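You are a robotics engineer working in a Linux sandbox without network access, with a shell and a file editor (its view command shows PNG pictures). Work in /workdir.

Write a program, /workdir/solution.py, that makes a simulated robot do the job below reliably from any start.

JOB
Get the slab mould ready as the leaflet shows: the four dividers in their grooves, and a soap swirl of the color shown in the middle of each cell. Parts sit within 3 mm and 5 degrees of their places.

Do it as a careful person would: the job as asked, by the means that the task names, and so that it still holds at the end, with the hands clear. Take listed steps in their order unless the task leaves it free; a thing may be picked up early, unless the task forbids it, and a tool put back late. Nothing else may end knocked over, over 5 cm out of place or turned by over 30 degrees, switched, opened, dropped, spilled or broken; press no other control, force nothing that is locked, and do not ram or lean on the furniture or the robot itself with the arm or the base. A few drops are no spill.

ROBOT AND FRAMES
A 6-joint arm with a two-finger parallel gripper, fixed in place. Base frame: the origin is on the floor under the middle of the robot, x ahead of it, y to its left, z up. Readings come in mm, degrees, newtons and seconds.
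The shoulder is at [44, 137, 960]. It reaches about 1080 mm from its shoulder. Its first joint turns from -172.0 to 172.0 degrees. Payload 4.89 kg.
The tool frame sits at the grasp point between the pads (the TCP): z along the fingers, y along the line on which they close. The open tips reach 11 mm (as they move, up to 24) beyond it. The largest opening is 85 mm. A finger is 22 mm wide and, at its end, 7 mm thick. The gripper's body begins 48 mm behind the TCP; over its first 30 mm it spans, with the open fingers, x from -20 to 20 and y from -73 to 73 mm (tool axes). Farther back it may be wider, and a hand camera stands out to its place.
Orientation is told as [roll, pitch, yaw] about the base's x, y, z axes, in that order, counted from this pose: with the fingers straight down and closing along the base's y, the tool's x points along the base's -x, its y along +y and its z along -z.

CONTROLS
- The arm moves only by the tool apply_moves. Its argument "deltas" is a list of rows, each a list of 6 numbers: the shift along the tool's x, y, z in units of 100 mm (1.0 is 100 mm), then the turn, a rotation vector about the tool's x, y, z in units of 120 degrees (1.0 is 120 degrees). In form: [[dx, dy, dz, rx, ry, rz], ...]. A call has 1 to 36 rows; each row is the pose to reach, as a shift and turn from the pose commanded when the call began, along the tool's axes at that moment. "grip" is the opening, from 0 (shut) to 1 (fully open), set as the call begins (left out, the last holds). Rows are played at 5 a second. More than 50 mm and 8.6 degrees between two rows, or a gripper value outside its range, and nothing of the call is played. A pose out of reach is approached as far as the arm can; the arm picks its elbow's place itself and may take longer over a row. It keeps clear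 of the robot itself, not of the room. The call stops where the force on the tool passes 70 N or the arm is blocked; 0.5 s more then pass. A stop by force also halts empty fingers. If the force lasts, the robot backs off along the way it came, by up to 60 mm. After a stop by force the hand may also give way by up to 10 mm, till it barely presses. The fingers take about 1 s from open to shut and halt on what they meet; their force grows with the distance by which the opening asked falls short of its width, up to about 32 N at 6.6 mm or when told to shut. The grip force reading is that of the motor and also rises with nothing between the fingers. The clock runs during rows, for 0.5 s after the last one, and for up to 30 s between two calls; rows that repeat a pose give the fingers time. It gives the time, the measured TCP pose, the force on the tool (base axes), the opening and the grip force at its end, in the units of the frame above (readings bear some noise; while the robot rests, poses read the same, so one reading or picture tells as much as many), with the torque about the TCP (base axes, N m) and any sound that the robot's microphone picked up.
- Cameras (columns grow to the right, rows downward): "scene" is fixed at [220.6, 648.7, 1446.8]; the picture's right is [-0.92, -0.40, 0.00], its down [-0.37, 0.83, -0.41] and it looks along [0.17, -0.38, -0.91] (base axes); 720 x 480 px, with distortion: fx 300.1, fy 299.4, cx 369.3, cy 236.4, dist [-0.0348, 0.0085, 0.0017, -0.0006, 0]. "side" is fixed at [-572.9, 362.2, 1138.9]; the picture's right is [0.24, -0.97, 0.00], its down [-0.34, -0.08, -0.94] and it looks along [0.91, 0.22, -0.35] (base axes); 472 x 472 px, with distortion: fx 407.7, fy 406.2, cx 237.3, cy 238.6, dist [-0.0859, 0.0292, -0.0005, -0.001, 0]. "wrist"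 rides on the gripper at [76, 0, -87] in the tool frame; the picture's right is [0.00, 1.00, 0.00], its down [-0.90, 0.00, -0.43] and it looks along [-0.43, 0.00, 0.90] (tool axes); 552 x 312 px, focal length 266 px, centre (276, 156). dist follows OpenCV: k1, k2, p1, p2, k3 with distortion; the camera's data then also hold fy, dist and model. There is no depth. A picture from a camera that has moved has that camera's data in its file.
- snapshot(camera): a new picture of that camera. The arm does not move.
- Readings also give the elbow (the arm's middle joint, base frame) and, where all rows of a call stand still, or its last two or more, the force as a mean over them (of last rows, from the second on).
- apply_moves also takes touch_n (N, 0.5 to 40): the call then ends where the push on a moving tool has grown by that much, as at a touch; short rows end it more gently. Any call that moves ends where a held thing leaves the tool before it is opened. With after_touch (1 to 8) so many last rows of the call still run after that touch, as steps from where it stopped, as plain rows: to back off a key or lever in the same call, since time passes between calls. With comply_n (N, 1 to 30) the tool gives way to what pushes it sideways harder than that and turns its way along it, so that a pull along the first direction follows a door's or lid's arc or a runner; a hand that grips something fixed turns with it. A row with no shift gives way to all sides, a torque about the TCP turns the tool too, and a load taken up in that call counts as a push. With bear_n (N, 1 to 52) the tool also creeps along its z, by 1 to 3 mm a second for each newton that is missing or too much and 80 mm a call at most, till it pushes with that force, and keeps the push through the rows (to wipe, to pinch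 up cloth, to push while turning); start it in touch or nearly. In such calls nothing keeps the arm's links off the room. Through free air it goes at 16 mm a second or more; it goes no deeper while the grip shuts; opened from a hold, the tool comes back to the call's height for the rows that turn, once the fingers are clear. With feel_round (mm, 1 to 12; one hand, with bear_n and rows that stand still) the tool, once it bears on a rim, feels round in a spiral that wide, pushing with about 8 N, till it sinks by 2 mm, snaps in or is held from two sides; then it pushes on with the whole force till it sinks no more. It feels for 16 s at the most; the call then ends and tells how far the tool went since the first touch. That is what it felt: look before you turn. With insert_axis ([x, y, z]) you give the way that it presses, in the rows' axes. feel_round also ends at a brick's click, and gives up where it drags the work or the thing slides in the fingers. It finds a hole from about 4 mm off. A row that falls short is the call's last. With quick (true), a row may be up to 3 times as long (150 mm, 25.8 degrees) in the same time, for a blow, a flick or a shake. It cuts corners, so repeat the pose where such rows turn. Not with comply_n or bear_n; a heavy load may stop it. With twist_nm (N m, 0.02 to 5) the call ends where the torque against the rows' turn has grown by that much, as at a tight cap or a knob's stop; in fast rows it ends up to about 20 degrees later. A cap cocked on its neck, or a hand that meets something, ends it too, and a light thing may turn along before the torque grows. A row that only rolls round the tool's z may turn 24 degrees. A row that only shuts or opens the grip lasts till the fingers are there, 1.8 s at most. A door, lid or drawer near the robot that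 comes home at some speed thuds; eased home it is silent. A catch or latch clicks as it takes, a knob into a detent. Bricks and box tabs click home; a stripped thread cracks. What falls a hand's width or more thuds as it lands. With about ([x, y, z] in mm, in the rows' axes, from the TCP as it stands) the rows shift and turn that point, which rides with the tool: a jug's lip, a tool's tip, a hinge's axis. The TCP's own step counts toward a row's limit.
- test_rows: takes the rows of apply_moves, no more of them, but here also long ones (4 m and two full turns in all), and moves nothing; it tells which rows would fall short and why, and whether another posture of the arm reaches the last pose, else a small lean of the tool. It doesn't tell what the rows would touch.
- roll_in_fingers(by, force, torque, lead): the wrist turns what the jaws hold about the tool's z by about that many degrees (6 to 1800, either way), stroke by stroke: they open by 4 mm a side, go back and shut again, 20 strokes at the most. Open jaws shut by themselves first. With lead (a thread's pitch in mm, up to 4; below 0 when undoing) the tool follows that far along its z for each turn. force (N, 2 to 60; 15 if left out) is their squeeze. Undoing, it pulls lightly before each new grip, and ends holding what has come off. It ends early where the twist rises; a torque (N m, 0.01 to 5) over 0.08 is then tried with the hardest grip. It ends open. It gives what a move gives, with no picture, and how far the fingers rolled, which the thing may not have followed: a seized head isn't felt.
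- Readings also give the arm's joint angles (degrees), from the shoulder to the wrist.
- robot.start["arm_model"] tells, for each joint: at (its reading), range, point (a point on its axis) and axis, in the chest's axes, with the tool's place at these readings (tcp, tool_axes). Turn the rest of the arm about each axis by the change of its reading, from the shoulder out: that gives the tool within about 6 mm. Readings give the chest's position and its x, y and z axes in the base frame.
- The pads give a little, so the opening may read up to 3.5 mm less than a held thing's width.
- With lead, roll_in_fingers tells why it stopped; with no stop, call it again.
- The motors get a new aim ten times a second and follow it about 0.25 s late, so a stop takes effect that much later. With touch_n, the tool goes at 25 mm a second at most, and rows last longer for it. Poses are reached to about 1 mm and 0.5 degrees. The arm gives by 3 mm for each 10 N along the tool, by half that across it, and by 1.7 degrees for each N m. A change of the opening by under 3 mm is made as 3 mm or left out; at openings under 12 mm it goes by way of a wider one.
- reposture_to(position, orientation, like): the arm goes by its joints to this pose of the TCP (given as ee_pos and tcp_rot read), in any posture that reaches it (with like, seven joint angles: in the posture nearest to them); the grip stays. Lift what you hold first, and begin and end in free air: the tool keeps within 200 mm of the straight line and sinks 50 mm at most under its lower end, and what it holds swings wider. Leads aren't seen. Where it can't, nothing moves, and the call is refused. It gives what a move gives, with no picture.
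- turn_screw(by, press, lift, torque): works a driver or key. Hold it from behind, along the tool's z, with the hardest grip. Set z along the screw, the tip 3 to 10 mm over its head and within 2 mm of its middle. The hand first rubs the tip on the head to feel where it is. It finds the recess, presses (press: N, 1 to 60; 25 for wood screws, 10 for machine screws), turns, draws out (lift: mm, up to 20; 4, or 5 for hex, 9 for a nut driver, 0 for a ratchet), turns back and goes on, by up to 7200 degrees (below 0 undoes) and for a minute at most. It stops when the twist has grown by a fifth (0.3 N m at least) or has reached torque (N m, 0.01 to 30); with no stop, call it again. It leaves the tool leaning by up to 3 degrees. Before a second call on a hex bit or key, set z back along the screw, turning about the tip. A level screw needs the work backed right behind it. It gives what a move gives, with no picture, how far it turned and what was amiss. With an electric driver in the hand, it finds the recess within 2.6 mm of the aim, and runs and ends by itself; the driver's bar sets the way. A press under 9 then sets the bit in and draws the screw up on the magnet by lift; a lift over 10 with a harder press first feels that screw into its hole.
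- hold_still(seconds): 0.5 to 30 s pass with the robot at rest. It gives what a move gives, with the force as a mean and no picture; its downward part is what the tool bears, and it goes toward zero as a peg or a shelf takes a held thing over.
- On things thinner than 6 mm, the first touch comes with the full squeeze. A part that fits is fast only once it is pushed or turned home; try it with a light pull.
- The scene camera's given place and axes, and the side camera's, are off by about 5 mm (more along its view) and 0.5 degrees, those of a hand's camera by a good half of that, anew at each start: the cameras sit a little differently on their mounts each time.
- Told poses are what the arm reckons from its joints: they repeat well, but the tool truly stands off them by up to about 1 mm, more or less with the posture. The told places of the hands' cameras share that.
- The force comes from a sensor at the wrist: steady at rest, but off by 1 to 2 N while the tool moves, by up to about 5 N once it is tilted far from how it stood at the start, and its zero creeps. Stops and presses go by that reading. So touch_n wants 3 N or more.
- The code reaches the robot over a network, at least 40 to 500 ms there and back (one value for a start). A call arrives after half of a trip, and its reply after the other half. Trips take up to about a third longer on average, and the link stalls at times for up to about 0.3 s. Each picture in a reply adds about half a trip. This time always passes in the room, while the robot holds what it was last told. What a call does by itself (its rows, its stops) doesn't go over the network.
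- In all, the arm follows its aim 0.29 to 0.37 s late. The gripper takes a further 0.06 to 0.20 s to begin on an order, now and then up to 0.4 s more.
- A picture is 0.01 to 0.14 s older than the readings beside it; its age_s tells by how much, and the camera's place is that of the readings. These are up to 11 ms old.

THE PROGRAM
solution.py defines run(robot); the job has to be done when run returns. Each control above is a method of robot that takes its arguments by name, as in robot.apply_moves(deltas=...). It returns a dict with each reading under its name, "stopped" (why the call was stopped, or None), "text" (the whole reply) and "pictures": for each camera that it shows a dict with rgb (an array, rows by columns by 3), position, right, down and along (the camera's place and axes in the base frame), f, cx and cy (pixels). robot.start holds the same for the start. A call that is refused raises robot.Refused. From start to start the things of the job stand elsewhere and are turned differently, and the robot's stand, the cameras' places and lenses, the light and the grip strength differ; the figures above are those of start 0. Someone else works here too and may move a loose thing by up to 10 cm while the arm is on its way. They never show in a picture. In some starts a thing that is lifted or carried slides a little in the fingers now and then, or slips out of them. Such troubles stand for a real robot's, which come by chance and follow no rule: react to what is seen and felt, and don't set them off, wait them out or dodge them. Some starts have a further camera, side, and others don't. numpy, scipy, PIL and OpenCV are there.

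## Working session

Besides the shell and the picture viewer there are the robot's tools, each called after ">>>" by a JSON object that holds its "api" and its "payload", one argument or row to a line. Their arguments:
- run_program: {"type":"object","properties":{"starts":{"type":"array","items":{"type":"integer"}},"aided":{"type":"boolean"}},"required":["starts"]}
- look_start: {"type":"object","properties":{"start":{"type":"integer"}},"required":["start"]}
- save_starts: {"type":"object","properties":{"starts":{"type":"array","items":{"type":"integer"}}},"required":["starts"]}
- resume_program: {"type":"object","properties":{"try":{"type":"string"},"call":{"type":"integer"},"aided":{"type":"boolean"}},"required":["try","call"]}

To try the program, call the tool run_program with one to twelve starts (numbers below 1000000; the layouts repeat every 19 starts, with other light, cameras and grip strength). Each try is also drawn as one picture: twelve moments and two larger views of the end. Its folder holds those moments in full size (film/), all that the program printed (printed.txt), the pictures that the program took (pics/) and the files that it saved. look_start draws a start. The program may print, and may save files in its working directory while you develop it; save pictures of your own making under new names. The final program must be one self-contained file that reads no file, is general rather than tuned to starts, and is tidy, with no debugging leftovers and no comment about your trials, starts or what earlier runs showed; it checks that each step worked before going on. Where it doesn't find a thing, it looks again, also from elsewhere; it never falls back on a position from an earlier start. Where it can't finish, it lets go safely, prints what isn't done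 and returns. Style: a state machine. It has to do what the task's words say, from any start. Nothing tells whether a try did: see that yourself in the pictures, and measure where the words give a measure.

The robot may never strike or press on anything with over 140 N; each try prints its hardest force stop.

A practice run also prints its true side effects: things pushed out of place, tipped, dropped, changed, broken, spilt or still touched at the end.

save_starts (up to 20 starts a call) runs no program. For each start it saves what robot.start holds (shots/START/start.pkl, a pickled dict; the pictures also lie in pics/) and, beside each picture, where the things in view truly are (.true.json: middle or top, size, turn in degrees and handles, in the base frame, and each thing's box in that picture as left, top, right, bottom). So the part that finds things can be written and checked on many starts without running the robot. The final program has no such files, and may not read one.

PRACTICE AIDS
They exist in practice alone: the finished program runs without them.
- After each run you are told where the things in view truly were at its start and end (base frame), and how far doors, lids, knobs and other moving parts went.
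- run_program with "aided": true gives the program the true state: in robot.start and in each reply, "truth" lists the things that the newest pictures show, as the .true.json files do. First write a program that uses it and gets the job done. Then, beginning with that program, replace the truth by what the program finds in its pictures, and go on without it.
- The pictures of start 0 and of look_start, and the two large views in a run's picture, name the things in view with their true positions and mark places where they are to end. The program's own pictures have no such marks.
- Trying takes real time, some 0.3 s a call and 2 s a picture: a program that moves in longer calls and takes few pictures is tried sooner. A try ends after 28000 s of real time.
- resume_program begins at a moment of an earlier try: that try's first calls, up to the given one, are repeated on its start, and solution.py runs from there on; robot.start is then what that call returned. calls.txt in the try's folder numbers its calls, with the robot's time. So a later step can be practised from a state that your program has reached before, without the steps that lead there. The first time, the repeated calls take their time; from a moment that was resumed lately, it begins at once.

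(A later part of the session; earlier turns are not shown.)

```bash
cd /workdir; sed -n 1,470p src/g_job.py
```

```text
# ---------------------------------------------------------------- the job

Slot = namedtuple("Slot", "kind place yaw")
SLOTS = [Slot("long", (0.0, side * PITCH[1] / 2, FLOOR + TALL - RIM), 0.0) for side in (1, -1)] + \
        [Slot("short", (side * PITCH[0] / 2, 0.0, FLOOR + TALL - RIM), 90.0) for side in (1, -1)]
CELLS = {((col - 1) * PITCH[0], (1 - row) * PITCH[1], FLOOR + SWIRL_TALL / 2 - RIM): colour
         for row, colours in enumerate(PLAN) for col, colour in enumerate(colours)}
# The TCP's lowest height on the way between places: with a swirl, and otherwise.
CARRY_SWIRL, CARRY = RIM + 55.0, RIM + 75.0
CELL_HALF = np.subtract(PITCH, THICK) / 2
WORKSPACE = np.array([400.0, 400.0, TABLE])


class Stuck(Exception):
    """The job cannot be carried on."""


class Job:
    """A state machine: each state is a method that returns the next one."""

    def __init__(self, robot):
        self.robot, self.arm = robot, Arm(robot)
        self.mount, self.balance, self.margin = np.zeros(6), np.ones(3, np.float32), 16
        self.mould, self.boards = None, {}
        self.open_slots, self.open_cells = list(SLOTS), list(CELLS)
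        self.slot = self.swirl = self.cell = self.stray = None     # what is being worked on
        self.held = self.taken_at = None    # its pose in the tool frame, and the tool's as it took it
        self.racked, self.swirls = [], []   # the dividers and swirls that are known to wait
        self.settled, self.visited, self.misses, self.views, self.search = [], [], [], [], None
        self.attempts = []                  # on a stray divider: the means, where it lay, the grip or shift
        self.tries, self.least_left = Counter(), len(SLOTS) + len(CELLS)

    def run(self):
        state = self.survey
        while state:
            try:
                log('STATE',state.__name__,self.arm.reply['time'])  #DBG
                state = state()
            except (Stuck, self.robot.Refused) as reason:
                state = self.give_up(reason)

    def count(self, task, limit):
        self.tries[task] += 1
        if self.tries[task] > limit:
            raise Stuck(f"{task} failed {limit} times")
        return self.tries[task]

    def book_progress(self):
        """Each part that is newly in place starts the counts of tries afresh."""
        left = len(self.open_slots) + len(self.open_cells)
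        if left < self.least_left:
            self.least_left, self.tries, self.visited, self.misses = left, Counter(), [], []

    # ---- looking and moving

    def look(self):
        reply = self.robot.snapshot(camera="wrist")
        self.truth = reply.get('truth',[])  #DBG
        view = HandView(reply["pictures"]["wrist"], self.mount, self.balance, self.arm.opening, self.margin); view.truth=self.truth; view.raw=reply["pictures"]["wrist"]; return view  #DBG
        return HandView(reply["pictures"]["wrist"], self.mount, self.balance, self.arm.opening, self.margin)

    def fixed_views(self):
        return [View(self.robot.snapshot(camera=name)["pictures"][name])
                for name in self.robot.start["pictures"] if name != "wrist"]

    def travel(self, place, axes, height=CARRY, **options):
        """Goes up, across and down, clear of all that is on the table."""
        arm, legs = self.arm, []
        if arm.place[2] < height - 1:
            legs.append((at_height(arm.place, height), arm.axes))
        if place[2] < height - 1:
            legs.append((at_height(place, height), axes))
        if not arm.go(*legs, (place, axes), **options):
            log('  travel stopped',arm.reply['stopped'],arm.place,place)  #DBG
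            return False
        return True

    def look_from(self, camera, yaw, grip=None, raised=0.0):
        """A picture with the camera at this place, tilted and drawn in as far as reach demands."""
        for lean in range(0, 60, 3):
            axes = tool_axes(yaw, leaning(outward(camera), lean) + leaning(yaw, raised))
            place = camera - axes @ HandView.CAMERA_PLACE - heading(outward(camera)) * 3 * lean
            if in_reach(place, axes):
                break
        self.travel(place, axes, grip=grip)
        return self.look()

    def look_round(self, centre, height, back, raised):
        """Takes four pictures of a place, from all round it."""
        yaws = sorted(outward(centre) + np.array([-135.0, -45.0, 45.0, 135.0]))
        if Arm.parameters(self.arm.place, self.arm.axes)[6] > outward(centre):
            yaws.reverse()
        self.views = [self.look_from(at_height(centre, TABLE + height) - back * heading(yaw), yaw, 0.0, raised)
                      for yaw in yaws]
        for view in self.views:
            before = self.mould
            if self.track_mould(view) and gap(before, self.mould) < 3:
                self.mould = before

    def drag(self, top, yaw, shift):
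        """Presses the shut fingertips on a thing and slides it along."""
        arm, place, axes = self.arm, top + tip_depth(0.0) * UP, tool_axes(yaw)
        self.travel(place + 25.0 * UP, axes, grip=0.0, rest=3)
        arm.go((place - 7.0 * UP, axes), step=2.0, touch_n=3.0)
        log('  drag',top,shift,round(arm.place[2]-place[2],1))  #DBG
        if abs(arm.place[2] - place[2]) < 6:
            arm.shift(shift, step=4.0, bear_n=5.0)
        arm.shift(30.0 * UP, step=10.0)

    def slot_pose(self, slot):
        yaw = nearest_yaw(self.mould[3] + slot.yaw, outward(self.mould))
        return np.r_[placed(self.mould, slot.place), yaw]

    def track_mould(self, view):
        """Updates the mould's pose from a picture; tells whether the picture showed it."""
        fit = fit_mould(view, self.mould) or fit_mould(view, self.mould, (3, 2), 0.0)
        if fit is None:
            for _, guess in find_mould(view, self.mould, 160.0):
                fit = fit_mould(view, np.r_[guess[:3], nearest_yaw(guess[3], self.mould[3])])
        if fit is None or abs(fit[0][2] - RIM) > 3.5:
            return False
        if gap(fit[0],self.mould)>1: log('  MOULD MOVED',self.mould,fit[0])  #DBG
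        self.mould = fit[0]
        return True

    def search_mould(self, guesses):
        """Looks from high up at each guess until the hand's camera has the mould."""
        for guess in guesses:
            yaw = outward(guess)
            view = self.look_from(at_height(guess, RIM + 370.0) - 200.0 * heading(yaw), yaw)
            like = yaw - 90 if self.mould is None else self.mould[3]
            for height in (RIM, RIM - 9.0, RIM + 9.0):
                for _, rough in find_mould(view, at_height(guess, height), 250.0, count=2):
                    fit = fit_mould(view, np.r_[rough[:3], nearest_yaw(rough[3], like)])
                    if fit is not None:
                        self.mould = fit[0]
                        return (view, *fit)
        raise Stuck("the mould was not found")

    def sweep(self):
        """Places all round the robot's reach, for a search."""
        return [at_height(FIRST_AXIS + 650.0 * heading(yaw), TABLE) for yaw in (60, 30, 90, 0, 120, -30)]

    def refind_mould(self):
        self.count("finding the mould", 8)
        self.search_mould([self.mould] + self.sweep())

    def find_board(self, name):
        """Looks for a board anew: with the fixed cameras, then with the hand's."""
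        self.count(f"finding the {name}", 6)
        def views():
            yield from self.fixed_views()
            for guess in self.sweep():
                yaw = outward(guess)
                yield self.look_from(at_height(guess, RIM + 370.0) - 200.0 * heading(yaw), yaw)
        for view in views():
            boards = find_boards(view, WORKSPACE, 600.0)
            if name in boards:
                self.boards[name] = boards[name]
                return
        raise Stuck(f"the board with the {name} was not found")

    # ---- states: getting ready

    def survey(self):
        guesses = []
        for name, picture in self.robot.start["pictures"].items():
            if name != "wrist":
                view = View(picture)
                guesses += find_mould(view, at_height(WORKSPACE, RIM), 600.0, count=2)
                self.boards = find_boards(view, WORKSPACE, 600.0) | self.boards
        guesses = [pose for _, pose in sorted(guesses, key=lambda guess: -guess[0])]
        sight = self.search_mould(guesses[:3] + self.sweep())
        self.mount, self.mould, _ = calibrate([sight])
        self.balance = colour_balance(sight[0])
        return self.calibrate_camera

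    def calibrate_camera(self):
        self.count("calibrating the hand's camera", 4)
        ahead, sights = nearest_yaw(self.mould[3], outward(self.mould), 90.0), []
        for spin, height, back, aside in ((0, 290, 110, 80), (0, 180, 125, 0), (0, 290, 110, -80),
                                          (-80, 190, 130, 0), (80, 190, 130, 0)):
            yaw = ahead + spin
            view = self.look_from(self.mould[:3] + height * UP - back * heading(yaw)
                                  + aside * heading(yaw + 90), yaw)
            fit = fit_mould(view, self.mould)
            if fit is None:
                self.refind_mould()
                return self.calibrate_camera
            sights.append((view, *fit))
        mount, self.mould, worst = calibrate(sights)
        log('  calibrated',mount.round(2),self.mould.round(2),round(worst,2),self.balance)  #DBG
        if worst > 0.6:
            return self.calibrate_camera
        self.mount, self.margin = mount, 4
        return self.inspect

    def inspect(self):
        """Looks into the mould, notes what is in place and picks the next step."""
        yaw = nearest_yaw(self.mould[3] + 90, outward(self.mould))
        before = self.mould
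        view = self.look_from(self.mould[:3] + 230.0 * UP - 90.0 * heading(yaw), yaw, FULL_OPENING)
        if not self.track_mould(view):
            self.refind_mould()
            return self.inspect
        if gap(before, self.mould) > 8 or abs(before[3] - self.mould[3]) > 8:
            return self.inspect
        self.open_cells, self.settled = [], []
        for cell, colour in CELLS.items():
            swirl = fit_swirl(view, Swirl(colour, placed(self.mould, cell), UP), 6.0, slack=0.3)
            if swirl and (cell==self.cell or gap(swirl.centre, placed(self.mould, cell)) > 1.8): log('  cell',cell[:2],swirl.colour,(swirl.centre-placed(self.mould, cell)).round(1),round(angle_between(swirl.axis,UP),1),round(fit_swirl.l,2))  #DBG
            if swirl and self.is_in_place(swirl, cell):
                self.settled.append(swirl)
            else:
                self.open_cells.append(cell)
        # A stray swirl may hide a divider, so these are checked before the swirls and after them.
        if self.open_slots or not self.open_cells:
            self.open_slots = [s for s in SLOTS if not is_seated(view, s, self.mould)]
        self.book_progress()
        if self.open_slots:
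            self.slot = min(self.open_slots, key=lambda s: (s.kind != "long", -gap(self.slot_pose(s), FIRST_AXIS)))
            return self.fetch_divider
        self.swirls = [s for s in self.swirls if not self.in_mould(s.centre, 25.0)]
        self.note(find_swirls(view, self.mould, 200.0, self.settled), mould_too=True)
        if len(self.swirls) < len(self.open_cells):
            self.arm.set_grip(0.0)
            self.note(find_swirls(self.look(), self.mould, 200.0, self.settled), mould_too=True)
        return self.choose_swirl

    # ---- states: dividers

    def spot_divider(self, kind):
        """The rough pose of a divider of this kind on its board, or None."""
        if "dividers" not in self.boards:
            self.find_board("dividers")
        board = self.boards["dividers"]
        yaw = nearest_yaw(board[3] + 90, outward(board))
        for aside in (0.0, 70.0, -70.0):
            view = self.look_from(board[:3] + 300.0 * UP - 130.0 * heading(yaw)
                                  + aside * heading(yaw + 90), yaw, FULL_OPENING)
            self.racked = [(each, pose) for each in LENGTH for pose in find_dividers(view, each, board, 260.0)
                           if gap(pose, board) < 100]
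            found = [pose for each, pose in self.racked if each == kind]
            if found:
                pose = min(found, key=lambda pose: gap(pose, self.mould))
                self.racked = [entry for entry in self.racked if entry[1] is not pose]
                return pose
        return None

    def in_mould(self, point, margin=0.0):
        return beyond_wall(self.mould, point[:3]) < margin

    @staticmethod
    def divider_grip(kind, pose, from_end=GRIP_FROM_END):
        """Where the TCP is when it holds a divider at pose."""
        return placed(pose, (from_end - LENGTH[kind] / 2, 0.0, GRIP_OVER_TOP))

    def fetch_divider(self):
        kind, arm = self.slot.kind, self.arm
        tries = self.count("fetching a divider", 9)
        pose = self.spot_divider(kind)
        if pose is None and self.held is None:
            self.find_board("dividers")
            return self.fetch_divider
        if pose is None or tries % 3 == 0:
            self.stray = Plate((self.boards["dividers"] if pose is None else pose)[:3], None)
            return self.seek_divider
        for _ in range(4):
            pose[3] = nearest_yaw(pose[3], outward(pose))
            above = self.divider_grip(kind, pose, END_IN_VIEW) + 90.0 * UP
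            self.travel(above, tool_axes(pose[3]), grip=50.0)
            view = self.look()
            exact = fit_divider(view, kind, pose)
            log('  divider',pose.round(1),exact if exact is None else exact.round(2))  #DBG
            if exact is None:
                near = [p for p in find_dividers(view, kind, pose, 160.0) if gap(p, pose) < 30]
                if not near:
                    return self.fetch_divider
                pose = near[0]
                continue
            shift, pose = local(pose, exact[:3]), exact
            if abs(shift[1]) < 2.5 and abs(shift[0]) < 12:
                break
        else:
            return self.fetch_divider
        grip, axes = self.divider_grip(kind, pose, END_IN_VIEW), tool_axes(pose[3])
        arm.go((grip + 50.0 * UP, axes), (grip + 28.0 * UP, axes), step=15.0, grip=22.0, rest=3)
        if arm.go((grip, axes), step=3.0, touch_n=5.0) and self.take_divider(pose):
            arm.shift(25.0 * UP, step=8.0, touch_n=12.0)
            return self.carry_divider if self.holds(THICK) else self.recover
        arm.set_grip(22.0)
        arm.shift(60.0 * UP)
        return self.fetch_divider

    def take_divider(self, pose):
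        """With the open fingers astride a standing divider, finds its end and shuts them on it."""
        kind, arm = self.slot.kind, self.arm
        for _ in range(3):
            exact = fit_divider(self.look(), kind, pose)
            log('  astride',pose.round(2),exact if exact is None else exact.round(2))  #DBG
            if exact is not None:
                arm.go((self.divider_grip(kind, exact), tool_axes(exact[3])), step=5.0, touch_n=5.0)
                arm.set_grip(0.0)
                place, axes = self.taken_at = arm.measured()
                self.held = Plate((exact[:3] - TALL / 2 * UP - place) @ axes * [1, 0, 1], FINGERS_DOWN)
                return self.holds(THICK)
            arm.shift(10.0 * arm.axes[:, 0], step=5.0, touch_n=5.0)
        return False

    @property
    def held_top(self):
        return self.held.centre + TALL / 2 * self.held.axes[:, 2]

    def holds(self, width):
        return width - 2.5 < self.arm.opening < width + 2.5 and self.arm.reply["grasp_force"] > 3

    def carry_divider(self):
        """Brings the divider over the mould, its end over the wood, and sees if it has slid."""
        kind, arm = self.slot.kind, self.arm
        self.count("carrying a divider", 16)
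        goal, before = self.slot_pose(self.slot), self.mould
        camera = HandView.CAMERA_PLACE + HandView.CAMERA_AXES @ self.mount[:3]
        end = self.held_top + [LENGTH[kind] / 2, 0.0, 0.0]
        behind = camera + (end - camera) * (85.0 - camera[2]) / (end[2] - camera[2])
        wall = placed(goal, (-LENGTH[kind] / 2 - 1.0 - WALL / 2, 0.0, 0.0))
        self.travel(at_height(wall + behind[0] * heading(goal[3]), RIM + 85.0), tool_axes(goal[3]))
        view = self.look()
        if not self.holds(THICK):
            return self.recover
        if not self.track_mould(view):
            self.refind_mould()
        if gap(before, self.mould) > 2 or abs(before[3] - self.mould[3]) > 1:
            return self.carry_divider
        held = fit_held_divider(view, kind, self.held_top)
        held = None if held is None else fit_near_end(view, kind, held, 10.0)
        log('  carried',self.held_top.round(2),held if held is None else view.to_tool(held[:3]).round(2),dbg(self,'divider'))  #DBG
        if held is None or abs(view.to_tool(held[:3])[0] - self.held_top[0]) > 2.2:
            return self.regrip_divider
        return self.line_up_divider

    def line_up_divider(self):
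        """Brings the divider just over its grooves, in the arm's steps of 1 mm and 0.5 degrees."""
        kind, arm = self.slot.kind, self.arm
        self.count("seating a divider", 14)
        goal = self.slot_pose(self.slot)
        grip, axes = self.divider_grip(kind, goal), tool_axes(goal[3])
        arm.go((at_height(grip, arm.place[2]), axes), step=20.0, rest=0)
        if not arm.go((grip + (RIM - FLOOR + 4.0) * UP, axes), step=5.0, touch_n=6.0):
            return self.regrip_divider
        for _ in range(4):
            view = self.look()
            if not self.holds(THICK):
                return self.recover
            if not self.track_mould(view) or gap(goal, self.slot_pose(self.slot)) > 5:
                return self.carry_divider
            held = fit_held_divider(view, kind, self.held_top)
            if held is None:
                return self.regrip_divider
            goal = self.slot_pose(self.slot)
            spin = round(2 * wrap(goal[3] - held[3], 180)) / 2
            foot = held[:3] + TALL * view.tool[1][:, 2]
            shift = goal[:3] - view.tool[0] - turn(spin * UP) @ (foot - view.tool[0])
            steps = [at_height(np.floor(shift) + (i, j, 0), 0.0) for i in (0, 1) for j in (0, 1)]
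            step = min(steps, key=lambda s: np.hypot(*((s - shift) @ turn(UP * goal[3]))[:2] * (1, 2)))
            log('  error',local(goal,foot)[:2].round(2),round(wrap(goal[3]-held[3],180),2),step,spin,view.to_tool(held[:3]).round(2),dbg(self,'divider'))  #DBG
            if not spin and not step.any():
                break
            arm.go((arm.place + step, turn(spin * UP) @ arm.axes), rest=2)
        return self.seat_divider

    def seat_divider(self):
        """Wiggles the divider into its grooves and lowers it until it stands on the floor."""
        arm = self.arm
        start = at_height(arm.place, RIM + TALL + self.held_top[2])
        along, across = arm.axes[:, 0], arm.axes[:, 1]
        legs = [(start + 1.2 * (a * along + b * across) - (1 + 0.6 * k) * UP, arm.axes)
                for k, a in enumerate((0, 1, -1, 0, 1, -1)) for b in (1, 1, -1, -1)]
        if arm.go(*legs, (start - 5.0 * UP, arm.axes), touch_n=16.0):
            arm.go((start - (RIM - FLOOR + 4.0) * UP, arm.axes), step=2.0, touch_n=8.0)
        proud = arm.place[2] - start[2] + RIM - FLOOR
        log('  seat depth',round(proud,1),arm.force,arm.opening)  #DBG
        if not self.holds(THICK):
            return self.recover
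        if abs(proud) > 2.5:
            arm.go((at_height(arm.place, CARRY + 20.0), arm.axes), step=6.0, touch_n=15.0)
            return self.regrip_divider
        arm.set_grip(16.0)
        arm.shift(40.0 * UP, step=15.0)
        return self.inspect

    def regrip_divider(self):
        """Stands the held divider on the mould's wall, which levels it, and takes it anew."""
        kind, arm = self.slot.kind, self.arm
        self.count("taking a divider anew", 12)
        wall = np.sign(self.slot.place[:2]) * np.add(WALL_HALF, WALL / 2)
        for _ in range(2):
            stand = self.slot_pose(Slot(kind, (*wall, TALL), self.slot.yaw))
            axes = turn(UP * stand[3]) @ self.held.axes.T
            grip = stand[:3] - axes @ self.held_top
            arm.go((at_height(arm.place, grip[2] + 60.0), arm.axes), (grip + 60.0 * UP, axes), step=20.0)
            before = self.mould
            if not self.track_mould(self.look()) or gap(before, self.mould) < 1:
                break
        arm.go((grip - 15.0 * UP, axes), step=2.0, touch_n=9.0)
        log('  stood',(arm.place-grip).round(1))  #DBG
        if not self.holds(THICK):
            return self.recover
        if arm.place[2] < grip[2] - 13:
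            return self.carry_divider
        arm.set_grip(13.0)
        arm.go((self.divider_grip(kind, stand, END_IN_VIEW), tool_axes(stand[3])), step=5.0)
        if not self.take_divider(stand):
            return self.recover
        arm.shift(25.0 * UP, step=10.0)
        return self.line_up_divider

    # ---- states: a divider that has left the fingers

    def recover(self):
        """Notes where the divider was lost, and sees whether it has only dropped back into its rack."""
        log('  LOST',self.arm.place)  #DBG
        kind = self.slot.kind
        self.stray, self.attempts = Plate(self.arm.place + self.arm.axes @ self.held.centre, None), []
        self.arm.set_grip(30.0)
        if gap(self.stray.centre, self.boards["dividers"]) < 130 and self.spot_divider(kind) is not None:
            if 1 + sum(each == kind for each, _ in self.racked) == sum(s.kind == kind for s in self.open_slots):
                return self.fetch_divider
        return self.seek_divider

    def standing(self):
        """Kind and pose of the dividers that are known to stand in the mould or on their board."""
        return self.racked + [(slot.kind, self.slot_pose(slot)) for slot in SLOTS if slot not in self.open_slots]

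    def ground(self, points, views=(), swirls=True):
        """The height of what is under each point; a board is told by its colour in views."""
        heights = np.full(len(points), TABLE)
        if views:
            warmth = np.array([tints(view.colours(points * (1, 1, 0) + BOARD * UP))[0] for view in views])
            heights[2 * (warmth > 0.27).sum(0) > np.isfinite(warmth).sum(0)] = BOARD
        beyond = beyond_wall(self.mould, points)
        heights = np.select([beyond < -LINER - 1, beyond < WALL + 1], [FLOOR, RIM], heights)
        for kind, pose in self.standing():
            heights[(np.abs(local(pose, points)[:, :2]) < (LENGTH[kind] / 2, THICK / 2 + 1)).all(1)] = pose[2]
        for swirl in self.swirls + self.settled if swirls else ():
            off = np.linalg.norm((points - swirl.centre)[:, :2], axis=1)
            heights = np.maximum(heights, swirl.centre[2] + np.minimum(12.0, 60.0 - 3.5 * off))
        return heights

    def clash(self, grip, views=(), swirls=True):
        """How deep the hand would have to go into other things for a grip."""
        hand = hand_points(grip)
        return max((self.ground(hand, views, swirls) - hand[:, 2]).max(), 0.0)

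    def spot_stray(self, centre):
        """The likeliest stray divider round centre: score, plate, and the place and views it was seen in."""
        self.look_round(centre, 250.0, 165.0, 18.0)
        found = find_plates(self.views, self.slot.kind, self.mould)
        dump(self, self.views, found)  #DBG
        sightings = [(0.0, None, centre, self.views)]
        route = np.linspace(self.boards["dividers"], self.mould, 8)
        for score, plate in found:
            yaw, upright = bearing(plate.axes[:, 0]), abs(plate.axes[2, 2]) > 0.85
            if not upright and self.in_mould(plate.centre, -20.0) and abs(wrap(yaw - self.mould[3], 90)) < 4:
                score *= 0.78       # the mould's own edges can look like that
            known = upright and any(abs(local(pose, plate.centre)[1]) < 12 and abs(wrap(yaw - pose[3], 180)) < 4
                                    and abs(plate.centre[2] + TALL / 2 - pose[2]) < 10
                                    for kind, pose in self.standing() if kind == self.slot.kind)
            if not known and min(gap(plate.centre, place) for place in route) < 150:
                sightings.append((score, plate, centre, self.views))
```

```bash
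cd /workdir; sed -n 470,940p src/g_job.py; cat src/z_dbg.py
```

```text
                sightings.append((score, plate, centre, self.views))
        return max(sightings, key=lambda sighting: sighting[0])

    def seek_divider(self):
        """Finds the stray divider, and picks the way to take it."""
        self.count("picking up a divider", 20)
        sightings = []
        for centre in (self.stray.centre, self.mould, self.boards["dividers"]):
            sightings.append(self.spot_stray(centre))
            score, plate = sightings[-1][:2]
            if score > 0.25 and gap(plate.centre, centre) > 50:
                sightings[-1] = self.spot_stray(plate.centre)
            if sightings[-1][0] > 0.48:
                break
        score, plate, _, self.views = max(sightings, key=lambda sighting: sighting[0])
        if score < 0.36:
            return self.inspect
        self.stray = plate
        return self.scoop_divider if abs(plate.axes[2, 1]) > 0.95 else self.pick_divider

    def tried(self, means):
        """The attempts by one means that have left the stray divider where it is."""
        return [how for each, centre, how in self.attempts if each == means and gap(centre, self.stray.centre) < 10]

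    def hold(self, plate):
        """Notes how the divider, now shut in the fingers, lies in them."""
        place, axes = self.taken_at = self.arm.measured()
        along = plate.axes[:, 0] @ axes * [1, 0, 1]
        along, up = -np.sign(along[0]) * unit(along), plate.axes[:, 2] @ axes
        if self.arm.opening < 3 * THICK:
            up = np.cross(along, (0, 1, 0))
            up *= np.sign(up @ (plate.axes[:, 2] @ axes))
        self.held = Plate((plate.centre - place) @ axes * [1, 0, 1], np.c_[along, np.cross(up, along), up])

    def pick_divider(self):
        """Takes the stray divider from above, by its faces if it is steep and else by its edges."""
        arm, out = self.arm, self.bridge()[1]
        picks, drags, shoves = (self.tried(means) for means in ("pick", "drag", "shove"))

        def cost(grip):
            laying = np.sign(grip.axes[:, 1] @ self.stray.axes[:, 2]) * np.cross(out, UP)
            spin = abs(wrap(bearing(laying) - outward(grip.place))) if grip.width > THICK else 0.0
            return (grip.cost + 20 * max(self.clash(grip, self.views) - 1.5, 0)
                    + 0.05 * min(wrist_spin(*grip[:2]) + spin + 1e4 * (spin > 160), 1e4)
                    + 100 * sum(gap(grip.place, place) < 25 for place in picks))

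        grip = min(plate_grips(self.slot.kind, self.stray), key=cost)
        log('  pick',round(cost(grip)),grip.place,Arm.parameters(grip.place,grip.axes)[3:],grip[2:],round(self.clash(grip,self.views),1))  #DBG
        lead = len(picks) - len(drags) - len(shoves)
        if lead > 2 or self.clash(grip, self.views) > (3.5 if lead >= 0 else 9.0):
            flat = abs(self.stray.axes[2, 1]) > 0.8
            return self.drag_divider if flat and len(drags) <= len(shoves) else self.shove_divider
        way = grip.axes[:, 2]
        self.travel(grip.place - 45.0 * way, grip.axes, grip=grip.opening)
        if not arm.go((grip.place + 7.0 * way, grip.axes), step=2.0, touch_n=4.0):
            arm.shift(-1.0 * way)
        log('  reached',round((arm.place-grip.place)@way,1))  #DBG
        self.attempts.append(("pick", self.stray.centre, grip.place))
        if (arm.place - grip.place) @ way > -5:
            arm.set_grip(0.0)
            log('  shut',arm.opening)  #DBG
            self.hold(self.stray)
            if THICK < arm.opening < 3 * THICK:     # pinched aslant: it comes straight as it rises
                arm.shift(15.0 * UP, step=3.0, touch_n=8.0)
                log('  straightened',arm.opening)  #DBG
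            if self.holds(THICK) or 30 < arm.opening < TALL + 2.5:
                arm.shift(50.0 * UP, step=5.0, touch_n=12.0)
                upright = self.holds(THICK) and self.held.axes[2, 2] < 0
                return self.regrip_divider if upright else self.lay_divider
            arm.go(self.taken_at, step=3.0, touch_n=5.0)
            arm.set_grip(grip.opening)
        arm.shift(-45.0 * way, step=10.0)
        return self.seek_divider

    def hindrance(self, shift):
        """How much speaks against sliding the stray divider by shift: things in its way, and the table's edge."""
        plate, half = self.stray, LENGTH[self.slot.kind] / 2
        outline = np.array(list(product(np.linspace(-half, half, 15), [0], (-17, 17)))) @ plate.axes.T + plate.centre
        swept = np.concatenate([outline + part * shift for part in np.linspace(0.0, 1.0, 6)])
        blocked = (self.ground(swept, self.views) - swept[:, 2] > 1.0).reshape(6, -1)
        return 300 * (blocked[1:] & ~blocked[0]).mean() + max(-shift @ heading(outward(plate.centre)) - 15, 0)

    def drag_divider(self):
        """Slides a divider that lies flat to where the fingers have room beside it."""
        plate, along = self.stray, bearing(self.stray.axes[:, 0])
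        grips = [grip._replace(opening=grip.opening + 10) for grip in plate_grips(self.slot.kind, plate)
                 if grip.width > THICK and grip.axes[:, 0] @ plate.axes[:, 0] > 0]
        grips = sorted(grips, key=lambda grip: grip.cost)[:20]

        def cost(shift):
            beside = [self.clash(grip._replace(place=grip.place + shift), self.views) for grip in grips]
            return (self.hindrance(shift) + 5 * np.mean(np.sort(beside)[:3]) + 0.1 * np.hypot(*shift[:2])
                    + 100 * sum(angle_between(shift, other) < 50 for other in self.tried("drag")))

        shift = min((far * heading(along + yaw) for far in (20, 40, 70, 100, 140) for yaw in range(0, 360, 15)), key=cost)
        self.drag(plate.centre + THICK / 2 * UP, nearest_yaw(along + 90, outward(plate.centre)), shift)
        self.attempts.append(("drag", plate.centre, shift))
        self.stray = Plate(plate.centre + shift, None)
        return self.seek_divider

    def shove_divider(self):
        """Pushes the divider along by one of its ends, till some of it is clear of what it lies against."""
        arm, plate, far = self.arm, self.stray, 70.0

        def cost(choice):
            grip, way = choice
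            path = [grip._replace(place=grip.place + part * far * way) for part in (0.0, 0.5, 1.0)]
            return (grip.cost + 0.3 * self.hindrance(far * way) + 10 * sum(self.clash(each, self.views) for each in path)
                    + 1e3 * (not in_reach(*grip[:2])) + 60 * sum(gap(grip.place, p) < 9 for p in self.tried("shove")))

        grip, way = min(shoving_grips(self.slot.kind, plate), key=cost)
        log('  shove',round(cost((grip,way))),grip.place,way,grip.cost)  #DBG
        self.attempts.append(("shove", plate.centre, grip.place))
        self.travel(grip.place + 45.0 * UP, grip.axes, grip=0.0)
        if not arm.go((grip.place, grip.axes), step=3.0, touch_n=4.0):
            arm.shift(1.5 * UP)
        if arm.place[2] < grip.place[2] + 4:
            arm.shift(far * way, step=4.0, touch_n=4.0)
            arm.shift(-4.0 * way)
        log('  shoved',arm.place-grip.place)  #DBG
        self.stray = Plate(plate.centre + at_height(arm.place - grip.place, 0.0), None)
        arm.shift(45.0 * UP, step=10.0)
        return self.seek_divider

    def bridge(self):
        """Where a divider can lie across the mould: its middle, and the way for its top edge to point."""
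        u, v, _ = np.sum([slot.place for slot in self.open_slots], 0)
        u = u or local(self.mould, FIRST_AXIS)[0]
        height = max([0.0] + [slot.place[2] for slot in SLOTS if slot not in self.open_slots])
        return placed(self.mould, (0.0, np.copysign(12.0, -v), height + THICK / 2)), np.sign(u) * heading(self.mould[3])

    def lay_divider(self):
        """Lays the divider flat across the mould, where a finger can get under it."""
        arm, (middle, out) = self.arm, self.bridge()
        along = np.cross(out, UP)
        if self.holds(THICK):
            along, lean = heading(nearest_yaw(bearing(along), outward(middle))), -45.0 * np.sign(self.held.axes[2, 2])
        else:
            along *= np.sign(self.held.axes[1, 2])
            roll = -np.degrees(np.arcsin(self.held.axes[2, 2]))
            lean = roll - np.clip(roll, -12, 12)
        axes = tool_axes(bearing(along), np.cross(UP, out) * lean)
        place = middle - axes @ self.held.centre
        self.travel(place + 45.0 * UP, axes, step=20.0)
        if arm.opening < 1:
            return self.recover
        arm.go((place - 12.0 * UP, axes), step=2.0, touch_n=5.0)
        log('  laid',arm.place-place,arm.opening,lean)  #DBG
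        arm.set_grip(arm.opening + 14.0)
        arm.shift(-30.0 * axes[:, 2], step=6.0)
        self.stray, self.attempts = Plate(middle, None), []
        return self.seek_divider

    def scoop_divider(self):
        """Takes a divider that lies flat by its faces, if there is room for a finger under its top edge."""
        arm, plate = self.arm, self.stray
        if abs(plate.axes[2, 2]) < 0.14 and plate.centre[2] > RIM - 3:      # on the mould it lies level
            plate = Plate(plate.centre, turn(swing_between(plate.axes[:, 2], plate.axes[:, 2] * (1, 1, 0))) @ plate.axes)

        def cost(grip):
            beside = [grip._replace(place=grip.place + off * plate.axes[:, 0]) for off in (-5.0, 0.0, 5.0)]
            return (grip.cost + 20 * sum(self.clash(each, self.views) for each in beside)
                    + 30 * sum(gap(grip.place, place) < 12 for place in self.tried("scoop")))

        grip = min(scoop_grips(plate), key=cost)
        log('  scoop',round(min(cost(grip),9999)),grip.place,Arm.parameters(*grip[:2])[3:],self.clash(grip,self.views))  #DBG
        if cost(grip) > 150 or len(self.tried("scoop")) > 1:
            return self.pick_divider
        self.attempts.append(("scoop", plate.centre, grip.place))
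        normal, way, across = scoop_frame(plate)
        back = -40.0 * grip.axes[:, 2]
        self.travel(grip.place + back, grip.axes, grip=grip.opening)
        if arm.go((grip.place, grip.axes), step=2.0, touch_n=5.0):
            touching = grip.place + SCOOP_PLAY * across
            arm.go((touching, grip.axes), (touching + 13.0 * normal, grip.axes), step=2.5)
            arm.set_grip(0.0)
            log('  shut',arm.opening,arm.force)  #DBG
            if self.holds(THICK):
                along = plate.axes[:, 0]
                middle = plate.centre + arm.place - grip.place + 11.0 * way     # it slides down as it tips up
                self.hold(Plate(middle, np.c_[along, np.cross(-way, along), -way]))
                arm.shift(50.0 * UP, step=8.0)
                return self.regrip_divider
            arm.set_grip(grip.opening)
        arm.shift(back, step=8.0)
        return self.seek_divider

    # ---- states: swirls

    def note(self, seen, mould_too=False):
        """Adds swirls to those known to wait, but none out of reach or on the leaflet behind the mould."""
        for swirl in seen:
            behind, aside, _ = local(np.r_[self.mould[:3], outward(self.mould)], swirl.centre)
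            if (300 < gap(swirl.centre, FIRST_AXIS) < 1050 and (behind < 200 or abs(aside) > 0.75 * behind)
                    and (mould_too or not self.in_mould(swirl.centre, 10.0))):
                self.swirls = [s for s in self.swirls if gap(s.centre, swirl.centre) > 25] + [swirl]

    def sightings(self):
        """The loose swirls in one picture after another: of their board, round the mould, of everything."""
        board = self.boards["swirls"]
        for centre in (board, (board + self.mould) / 2, self.mould):
            for spin in (0.0, 80.0, -80.0):
                yaw = outward(centre) + spin
                view = self.look_from(at_height(centre, BOARD + 270.0) - 170.0 * heading(yaw), yaw, FULL_OPENING)
                yield find_swirls(view, centre, 260.0)
        for view in self.fixed_views():
            view.rgb *= colour_balance(view)
            yield find_swirls(view, self.mould, 550.0)

    def choose_swirl(self):
        """Picks the next swirl: strays in the mould in turn, else one for the farthest empty cell."""
        if not self.open_cells:
            return self.finish
        if "swirls" not in self.boards:
            self.find_board("swirls")
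        strays = [s for s in self.swirls if self.in_mould(s.centre, 25.0)]
        cells = self.free_cells({s.colour for s in self.swirls})
        if strays:
            # A swirl that is in place has to come out again if a stray is wedged in beside it.
            crowded = [s for s in self.settled if any(gap(s.centre, stray.centre) < 36 for stray in strays)]
            self.swirl = min(strays + crowded, key=lambda s: sum(
                s.colour == seen.colour and gap(s.centre, seen.centre) < 25 for seen in self.visited))
        elif cells and (self.search or len(self.swirls) >= len(self.open_cells)):
            self.swirl = min((s for s in self.swirls if s.colour == CELLS[cells[0]]),
                             key=lambda s: gap(s.centre, self.mould))
        else:
            return self.seek_swirls
        self.visited.append(self.swirl)
        self.swirls = [s for s in self.swirls if s is not self.swirl]
        self.settled = [s for s in self.settled if s is not self.swirl]
        return self.fetch_swirl

    def seek_swirls(self):
        self.search = self.search or self.sightings()
        seen = next(self.search, None)
        if seen is None:
            self.count("finding a swirl", 1)
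            self.search = None
            return self.inspect
        self.note(seen)
        log('  swirls',[(s.colour[0],*s.centre[:2].astype(int).tolist()) for s in self.swirls])  #DBG
        return self.choose_swirl

    def free_cells(self, colours):
        """The empty cells for these colours, the farthest first: no swirl is then carried over another."""
        cells = [cell for cell in self.open_cells if CELLS[cell] in colours
                 and not any(gap(placed(self.mould, cell), s.centre) < 36 for s in self.swirls)]
        return sorted(cells, key=lambda cell: -gap(placed(self.mould, cell), self.boards["swirls"]))

    def fetch_swirl(self):
        """Has a close look at the chosen swirl: one if it stands on its board, else from all round."""
        self.count("fetching a swirl", 30)
        rough, swirl = self.swirl, None
        if not self.in_mould(rough.centre, 25.0):
            yaw = outward(rough.centre)
            view = self.look_from(at_height(rough.centre, BOARD + 185.0) - 105.0 * heading(yaw), yaw, 60.0)
            swirl = fit_swirl(view, rough._replace(axis=UP), 22.0, tilts=(0.0, 22.0), least=0.82)
            seen = find_swirls(view, rough.centre, 130.0, [swirl] if swirl else [])
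            self.note(seen)
            if swirl is None and all(gap(s.centre, rough.centre) > 35 for s in seen):
                log('  swirl failed to show',rough.centre)  #DBG
                return self.choose_swirl
        if swirl is None:
            self.look_round(rough.centre, 215.0, *((85.0, 8.0) if self.in_mould(rough.centre, 25.0) else (140.0, 16.0)))
            swirl = locate_swirl(self.views, rough)
            dumps(self,rough)  #DBG
        log('  swirl',swirl and (swirl.colour,swirl.centre.round(1),round(angle_between(swirl.axis,UP),1)),[(t['name'][0],t['centre'],t['tilt']) for t in self.truth if 'soap' in t['name'] and gap(t['centre'],rough.centre)<30])  #DBG
        self.swirls = [s for s in self.swirls if gap(s.centre, (swirl or rough).centre) > 25]
        if swirl is None or any(gap(swirl.centre, s.centre) < 5 and swirl.centre[2] < RIM for s in self.settled):
            return self.choose_swirl
        cells = self.free_cells([swirl.colour])
        self.swirl, self.cell = swirl, cells[0] if cells else None
        for cell in cells:
            if self.is_in_place(swirl, cell):
                self.open_cells.remove(cell)
                return self.choose_swirl
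        return self.take_swirl if cells or self.in_mould(swirl.centre, 25.0) else self.choose_swirl

    def is_in_place(self, swirl, cell):
        off = swirl.centre - placed(self.mould, cell)
        return swirl.colour == CELLS[cell] and np.hypot(*off[:2]) < 1.8 and abs(off[2]) < 6 and swirl.axis[2] > 0.98

    def take_swirl(self):
        arm, swirl = self.arm, self.swirl
        in_cell = self.in_mould(swirl.centre) and swirl.centre[2] < FLOOR + TALL + 3
        if in_cell and abs(swirl.axis[2]) < 0.25 and swirl.centre[2] < FLOOR + SWIRL_RADIUS + 4:
            swirl = swirl._replace(centre=at_height(swirl.centre, FLOOR + SWIRL_RADIUS))
        grip = min(swirl_grips(swirl), default=None, key=lambda grip: (
            grip.cost + 30 * self.clash(grip, swirls=False) + 10 * self.clash(grip)
            + in_cell * angle_between(grip.axes[:, 2], -UP)))
        if grip is None:
            return self.choose_swirl
        log('  grip',grip.place.round(1),Arm.parameters(*grip[:2])[3:].round(1),grip.opening,round(grip.cost),round(self.clash(grip,swirls=False),1),round(self.clash(grip),1))  #DBG
        missed = any(gap(swirl.centre, miss) < 3 for miss in self.misses)
        if in_cell and (missed or self.clash(grip, swirls=False) > 1):
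            return self.drag_swirl
        self.travel(grip.place + 45.0 * UP, grip.axes, grip.place[2] + 60.0, grip=grip.opening, rest=2)
        arm.go((grip.place, grip.axes), step=3.0, touch_n=5.0)
        if arm.place[2] < grip.place[2] + 4:
            arm.set_grip(0.0)
            log('  shut',arm.opening)  #DBG
            if self.holds(SWIRL_TALL) or self.holds(2 * SWIRL_RADIUS):
                place, axes = self.taken_at = arm.measured()
                squarely = grip.width == 2 * SWIRL_RADIUS and self.holds(grip.width)
                axis = unit(swirl.axis @ axes * (1, 0, 1)) if squarely else np.array([0.0, 1.0, 0.0])
                self.held = Swirl(swirl.colour, (swirl.centre - place) @ axes * (1, 0, 1), axis)
                self.search = None
                arm.shift(35.0 * UP, step=10.0)
                return self.set_swirl if self.cell and angle_between(axis, -UP) < 10 else self.restand_swirl
            arm.set_grip(grip.opening)
        log('  grasp failed',arm.opening,round(arm.place[2]-grip.place[2],1))  #DBG
        self.misses.append(swirl.centre)
        arm.shift(45.0 * UP, step=15.0)
        return self.fetch_swirl

    def drag_swirl(self):
        """Makes room round a swirl in a cell: slides it if it stands, else rolls it or tips it over."""
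        swirl, yaw = self.swirl, nearest_yaw(self.mould[3] + 90, outward(self.mould))
        tries = self.count("freeing a swirl", 16)
        cell = min((np.r_[placed(self.mould, cell), self.mould[3]] for cell in CELLS),
                   key=lambda cell: gap(cell, swirl.centre))
        goal, on_floor = np.zeros(3), swirl.centre[2] < FLOOR + 20
        for other in self.swirls + self.settled:
            if on_floor and (np.abs(local(cell, other.centre)[:2]) < CELL_HALF).all():
                # Of two in a cell, one goes into a corner and then the other to the middle of the far side.
                mate = local(cell, (locate_swirl(self.views, other) or other).centre)[:2]
                cornered = (np.abs(mate) > CELL_HALF - SWIRL_RADIUS - 5).all()
                goal[:2] = np.sign(local(cell, swirl.centre)[:2] - mate) * (2.0 if cornered else 20.0, 13.0)
        shift = at_height(placed(cell, goal) - swirl.centre, 0.0)
        top = at_height(swirl.centre, swirl_rims(swirl.centre, swirl.axis)[:, 2].max())
        if on_floor and abs(swirl.axis[2]) < 0.7:
            along, across = heading(bearing(swirl.axis)), heading(bearing(swirl.axis) + 90)
            yaw = nearest_yaw(bearing(across), yaw)
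            if tries % 2 and abs(shift @ across) > 4:
                shift = np.clip(2 * shift @ across, -18, 18) * across
            else:
                shift = np.copysign(32.0, shift @ along) * along
                top += 3.0 * unit(shift)
        room = CELL_HALF - 1.0 - np.abs(turn(UP * (yaw - cell[3]))[:2, :2]) @ (11.0, FINGER_THICK)
        start, end = (placed(cell, np.clip(local(cell, point), np.r_[-room, 0], np.r_[room, TALL]))
                      for point in (top, top + shift))
        self.drag(start, yaw, end - start)
        self.misses = []
        return self.inspect

    def holding_pose(self, centre, yaw):
        """The tool pose that has the held swirl at centre, as nearly upright as the hand may lean."""
        lean = 0.0 if abs(self.held.axis[1]) > 0.9 else np.clip(upright_lean(self.held.axis), -60.0, 40.0)
        axes = tool_axes(yaw, leaning(yaw, lean))
        return centre - axes @ self.held.centre, axes

    def measure_held_swirl(self, view):
        guess = Swirl(None, view.from_tool(self.held.centre), view.tool[1] @ self.held.axis)
        swirl = fit_swirl(view, guess, 12.0, tilts=(0.0, 15.0), slack=0.3)
        log('  in hand',self.held.centre.round(1),swirl and (view.to_tool(swirl.centre).round(1),round(angle_between(swirl.axis,guess.axis),1)),self.arm.opening,dbg(self,'swirl'))  #DBG
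        if swirl and (np.linalg.norm(swirl.centre - guess.centre) > 2.5 or angle_between(swirl.axis, guess.axis) > 4):
            self.held = Swirl(self.held.colour, view.to_tool(swirl.centre), swirl.axis @ view.tool[1])

    def lower_swirl(self, place, axes):
        """Lowers the held swirl till it touches; tells whether that was at about this tool pose."""
        arm = self.arm
        arm.go((at_height(place, max(arm.place[2], place[2] + 50.0)), axes), (place + 50.0 * UP, axes), step=20.0, rest=0)
        if arm.go((place + 5.0 * UP, axes), step=4.0, touch_n=5.0):
            arm.shift(-17.0 * UP, step=1.0, touch_n=3.0)
        log('  lowered',(arm.place-place).round(1),arm.opening)  #DBG
        return abs(arm.place[2] - place[2]) < 9 and arm.opening > 15

    def release_swirl(self):
        self.arm.set_grip(self.arm.opening + 8.0)
        self.arm.shift(45.0 * UP, step=15.0)

    def restand_swirl(self):
        """Puts the held swirl on a free place of its board, nearer to upright, to take it anew."""
        arm = self.arm
        self.count("standing a swirl up", 12)

        def cost(grip):
            spot = grip.place + grip.axes @ self.held.centre
            room = min([gap(spot, s.centre) for s in self.swirls] + [gap(spot, miss) + 25 for miss in self.misses] + [60])
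            return (0.1 * gap(spot, FIRST_AXIS) + 0.1 * wrist_spin(*grip[:2]) - 3 * room + 10 * self.clash(grip)
                    + cramping(*grip[:2]))

        spots = placed(self.boards["swirls"], [(x, y, 14.0) for x in range(-75, 76, 25) for y in range(-90, 91, 30)])
        grip = min((Grip(*self.holding_pose(spot, outward(spot) + spin), 38.0, 30.0, 0.0)
                    for spot in spots for spin in range(-120, 121, 30)), key=cost)
        spot = grip.place + grip.axes @ self.held.centre
        log('  restand',spot,Arm.parameters(*grip[:2])[3:])  #DBG
        self.travel(at_height(grip.place, CARRY_SWIRL), grip.axes, CARRY_SWIRL, step=30.0)
        if arm.opening < 15:
            return self.lose_swirl
        if not self.lower_swirl(*grip[:2]):
            self.misses.append(spot)
            return self.restand_swirl
        self.release_swirl()
        self.swirl = Swirl(self.held.colour, at_height(spot, BOARD + SWIRL_TALL / 2), UP)
        if self.cell is None:
            self.note([self.swirl])
            return self.inspect
        return self.fetch_swirl

    def set_swirl(self):
        """Carries the held swirl to its cell and stands it in the middle."""
        arm = self.arm
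        tries = self.count("setting a swirl", 20)
        yaw = nearest_yaw(self.mould[3] + 90, outward(self.mould))
        place, axes = self.holding_pose(placed(self.mould, self.cell), yaw)
        self.travel(at_height(place, CARRY_SWIRL), axes, CARRY_SWIRL, step=30.0)
        if not self.holds(2 * SWIRL_RADIUS):
            return self.lose_swirl
        arm.go((at_height(place, RIM + 100.0), axes), step=20.0)
        view, before = self.look(), self.mould
        if not self.track_mould(view):
            self.refind_mould()
        if gap(before, self.mould) > 8 or not self.holds(2 * SWIRL_RADIUS):
            return self.set_swirl
        self.measure_held_swirl(view)
        if angle_between(self.held.axis, -UP) > 20:
            return self.restand_swirl
        middle = placed(self.mould, self.cell)
        if not self.lower_swirl(*self.holding_pose(middle, nearest_yaw(self.mould[3] + 90, yaw))):
            log('  lowering failed')  #DBG
            if tries % 2 and self.holds(2 * SWIRL_RADIUS):
                return self.set_swirl
            self.cell = None
            return self.restand_swirl if self.holds(2 * SWIRL_RADIUS) else self.lose_swirl
        swirl = fit_swirl(self.look(), Swirl(None, middle, UP), 12.0, slack=0.3)
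        log('  standing',swirl and ((swirl.centre-middle).round(1),round(angle_between(swirl.axis,UP),1)))  #DBG
        if swirl and gap(swirl.centre, middle) > 1.2:
            there = arm.place + at_height(middle - swirl.centre, 3.0)
            arm.go((arm.place + 3.0 * UP, arm.axes), (there, arm.axes), step=2.0, touch_n=5.0)
            arm.shift(-7.0 * UP, step=1.0, touch_n=3.0)
        self.release_swirl()
        return self.inspect

    def lose_swirl(self):
        """Goes on without the swirl that has left the fingers; it is found like any other."""
        log('  LOST swirl',self.arm.place)  #DBG
        self.arm.shift(30.0 * UP, step=10.0)
        return self.inspect

    # ---- states: the end

    def finish(self):
        print("The mould is ready: four dividers and nine swirls are in place.")

    def give_up(self, reason):
        """Puts what the hand holds back where it was taken, clears the hand and says what is left."""
        arm = self.arm
        try:
            if arm.opening > 1.5 and arm.reply["grasp_force"] > 3 and self.taken_at:
                place, axes = self.taken_at
                self.travel(place + 45.0 * UP, axes, step=20.0)
                arm.go((place - 5.0 * UP, axes), step=2.0, touch_n=4.0)
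                arm.set_grip(arm.opening + 10.0)
            arm.go((at_height(arm.place, max(arm.place[2], RIM + 120.0)), arm.axes), step=15.0, touch_n=15.0)
        except self.robot.Refused as refusal:
            print(f"The hand could not be cleared: {refusal}")
        print(f"Not finished, as {reason}. Still to be put in: {len(self.open_slots)} dividers, "
              f"and swirls {[CELLS[cell] for cell in self.open_cells]}.")


def run(robot):
    np.set_printoptions(precision=2,suppress=True,linewidth=170)  #DBG
    Job(robot).run()


def log(*a):
    with open('log.txt','a') as f: print(*a,file=f)
    if any(k in str(a[0]) for k in ('XLOST','failed')): print(*a)
def dbg(self,name):
    p,a=self.arm.measured()
    return [(((np.array(t['centre'])-p)@a).round(1),t['tilt']) for t in self.truth if t['name'].endswith(name) and t['centre'][2]>800]

def dump(self,views,found):
    import pickle
    n=DUMPS[0]; DUMPS[0]+=1
    T=[]
    for v in views:
        T+=[t for t in v.truth if t['name']==self.slot.kind+' divider' and t not in T]
    pickle.dump(dict(kind=self.slot.kind,mount=self.mount,balance=self.balance,far=[v.raw for v in views],near=[],truth=T,mould=self.mould),open(f'drop{n:02d}.pkl','wb'))
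    s=''
    for sc,p in found[:3]:
        t=min(T,key=lambda t:np.linalg.norm(t['centre']-p.centre)) if T else None
        e=np.linalg.norm(t['centre']-p.centre) if T else 99
        s+=f" | {sc:.2f} {p.centre.round()} "+(f"e={e:.1f} tilt {angle_between(p.axes[:,2],UP):.0f}/{t['tilt']}" if e<12 else 'x')
    log('  plates',n,s)

DUMPS=[0,0]
def dumps(self,rough):
    import pickle
    n=DUMPS[1]; DUMPS[1]+=1
    T=[t for v in self.views for t in v.truth if t['name'].startswith(rough.colour)]
    pickle.dump(dict(rough=tuple(rough),mount=self.mount,balance=self.balance,far=[v.raw for v in self.views],truth=min(T,key=lambda t:gap(t['centre'],rough.centre)) if T else None,mould=self.mould),open(f'sw{n:02d}.pkl','wb'))
```

```bash
cd /workdir; cat ed.py dl.sh sl.sh; cat x_drop.py; cat x_sw.py; ls runs/027_start2; grep -n -i "force" runs/027_start2/calls.txt | head; head -20 runs/027_start2/calls.txt
```

```text
G='/workdir/src/g_job.py'; F='/workdir/src/f_grips.py'; E='/workdir/src/e_swirl.py'; D='/workdir/src/d_divider.py'; S='/workdir/src/d_stray.py'; A='/workdir/src/f_arm.py'; H='/workdir/src/a_head.py'; B='/workdir/src/b_view.py'; C='/workdir/src/c_mould.py'
def sub(f,a,b,n=1):
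    t=open(f).read(); assert t.count(a)==n,(f,a,t.count(a)); open(f,'w').write(t.replace(a,b))
def between(f,a,b,new):
    t=open(f).read(); i=t.index(a); j=t.index(b,i); open(f,'w').write(t[:i]+new+t[j:])
#!/bin/bash
# compact divider log: run start
grep -v -E "^STATE|error|divider \[|carried|MOVED|calibrated|LOST|seat depth -?0" /workdir/runs/$1_start$2/log.txt | sed 's/np.float64//g; s/array//g; s/[][(),]/ /g; s/\([0-9]\.[0-9][0-9]\)[0-9]*/\1/g; s/\([0-9][0-9][0-9]\)\.[0-9]*/\1/g; s/  */ /g' | cut -c1-120
#!/bin/bash
# compact swirl log: run start
sed -n '/STATE choose_swirl/,$p' /workdir/runs/$1_start$2/log.txt | grep -v -E "^STATE|in hand|standing|  cell|LOST|swirls \[|MOVED" | sed 's/array//g; s/[][(),]/ /g; s/\.[0-9]*//g; s/  */ /g' | cut -c1-110

class T(Job):
    """drops each divider on its way, several times"""
    def carry_divider(self):
        return self.drop() if self.tries['drops',self.slot]<N else Job.carry_divider(self)
    def line_up_divider(self):
        if self.tries['drops',self.slot]<N:
            log('RECOVERED after',self.tries['picking up a divider'],'seeks')
            return self.drop()
        if self.tries['picking up a divider']: log('RECOVERED after',self.tries['picking up a divider'],'seeks'); self.tries['picking up a divider']=0
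        return Job.line_up_divider(self)
    def choose_swirl(self): return None
    def fetch_divider(self):
        self.origin=None; return Job.fetch_divider(self)
    def drop(self):
        arm=self.arm; kind=self.slot.kind
        self.tries['drops',self.slot]+=1
        for k in list(self.tries):
            if isinstance(k,str) and k!='dump': self.tries[k]=0
        if not hasattr(self,'rng'): self.rng=np.random.default_rng(int(abs(self.mould[0])*1e3)%1000+SEED)
        goal=self.slot_pose(self.slot); H=RIM+self.rng.uniform(60,85)
        arm.go((at_height(arm.place,H),arm.axes))
        if self.origin is None: self.origin=Arm.parameters(arm.place,arm.axes)
        a=self.origin; b=Arm.parameters(at_height(self.divider_grip(kind,goal),H),tool_axes(goal[3])); a[2]=H
        f=self.rng.uniform(0.05,1.0); L=np.linalg.norm((b-a)[:3]); n=int(max(L/22,abs(b[6]-a[6])/6))
        pose=lambda t:((a+t*(b-a))[:3],tool_axes((a+t*(b-a))[6]))
        f0=max(f-2/n,0)
        arm.go(pose(f0),step=25)
        if not self.holds(THICK): return self.recover
        arm.go(pose(min(f0+5/n,1)),step=22,grip=12)
        log('DROP',kind,round(f,2))
        return self.recover
def run(robot):
    np.set_printoptions(precision=1,suppress=True,linewidth=170)
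    T(robot).run()
N=1; SEED=2

class T(Job):
    """drops each swirl once, somewhere on its way"""
    nd=0
    def set_swirl(self):
        arm=self.arm
        if not hasattr(self,'rng'): self.rng=np.random.default_rng(int(abs(self.mould[0])*1e3)%1000+SEED); self.done=set()
        if len(self.open_cells) in self.done: return Job.set_swirl(self)
        self.done.add(len(self.open_cells))
        rng=self.rng; n=self.nd; self.nd+=1
        yaw=nearest_yaw(self.mould[3]+90,outward(self.mould))
        goal=placed(self.mould,self.cell)
        way=unit(at_height(goal-arm.place,0))
        goal=placed(self.mould,(rng.choice([-37,37])+rng.uniform(-10,10),rng.uniform(-80,80),0) if n%2 else (rng.uniform(-100,100),rng.choice([-30,30])+rng.uniform(-10,10),0))
        ax=tool_axes(yaw); goal[2]=CARRY_SWIRL
        self.travel(goal-50*way,ax,CARRY_SWIRL)
        arm.go((goal,ax)); arm.set_grip(45)
        log('DROP',n,local(self.mould,goal)[:2].round())
        return self.lose_swirl
def run(robot):
    np.set_printoptions(precision=1,suppress=True,linewidth=170)
    T(robot).run()
SEED=0
calls.txt
drop00.pkl
drop01.pkl
drop02.pkl
drop03.pkl
drop04.pkl
drop05.pkl
drop06.pkl
drop07.pkl
drop08.pkl
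drop09.pkl
drop10.pkl
drop11.pkl
drop12.pkl
film
film.png
log.txt
pics
printed.txt
solution.py
1 4.4 s apply_moves
2 4.5 s snapshot
3 6.7 s apply_moves
4 6.9 s snapshot
5 8.8 s apply_moves
6 8.9 s snapshot
7 10.8 s apply_moves
8 10.9 s snapshot
9 14.2 s apply_moves
10 14.3 s snapshot
11 19.6 s apply_moves
12 19.7 s snapshot
13 22.8 s apply_moves
14 23.0 s snapshot
15 25.9 s apply_moves
16 26.1 s snapshot
17 27.8 s apply_moves
18 27.9 s snapshot
19 29.1 s apply_moves
20 29.3 s snapshot
```

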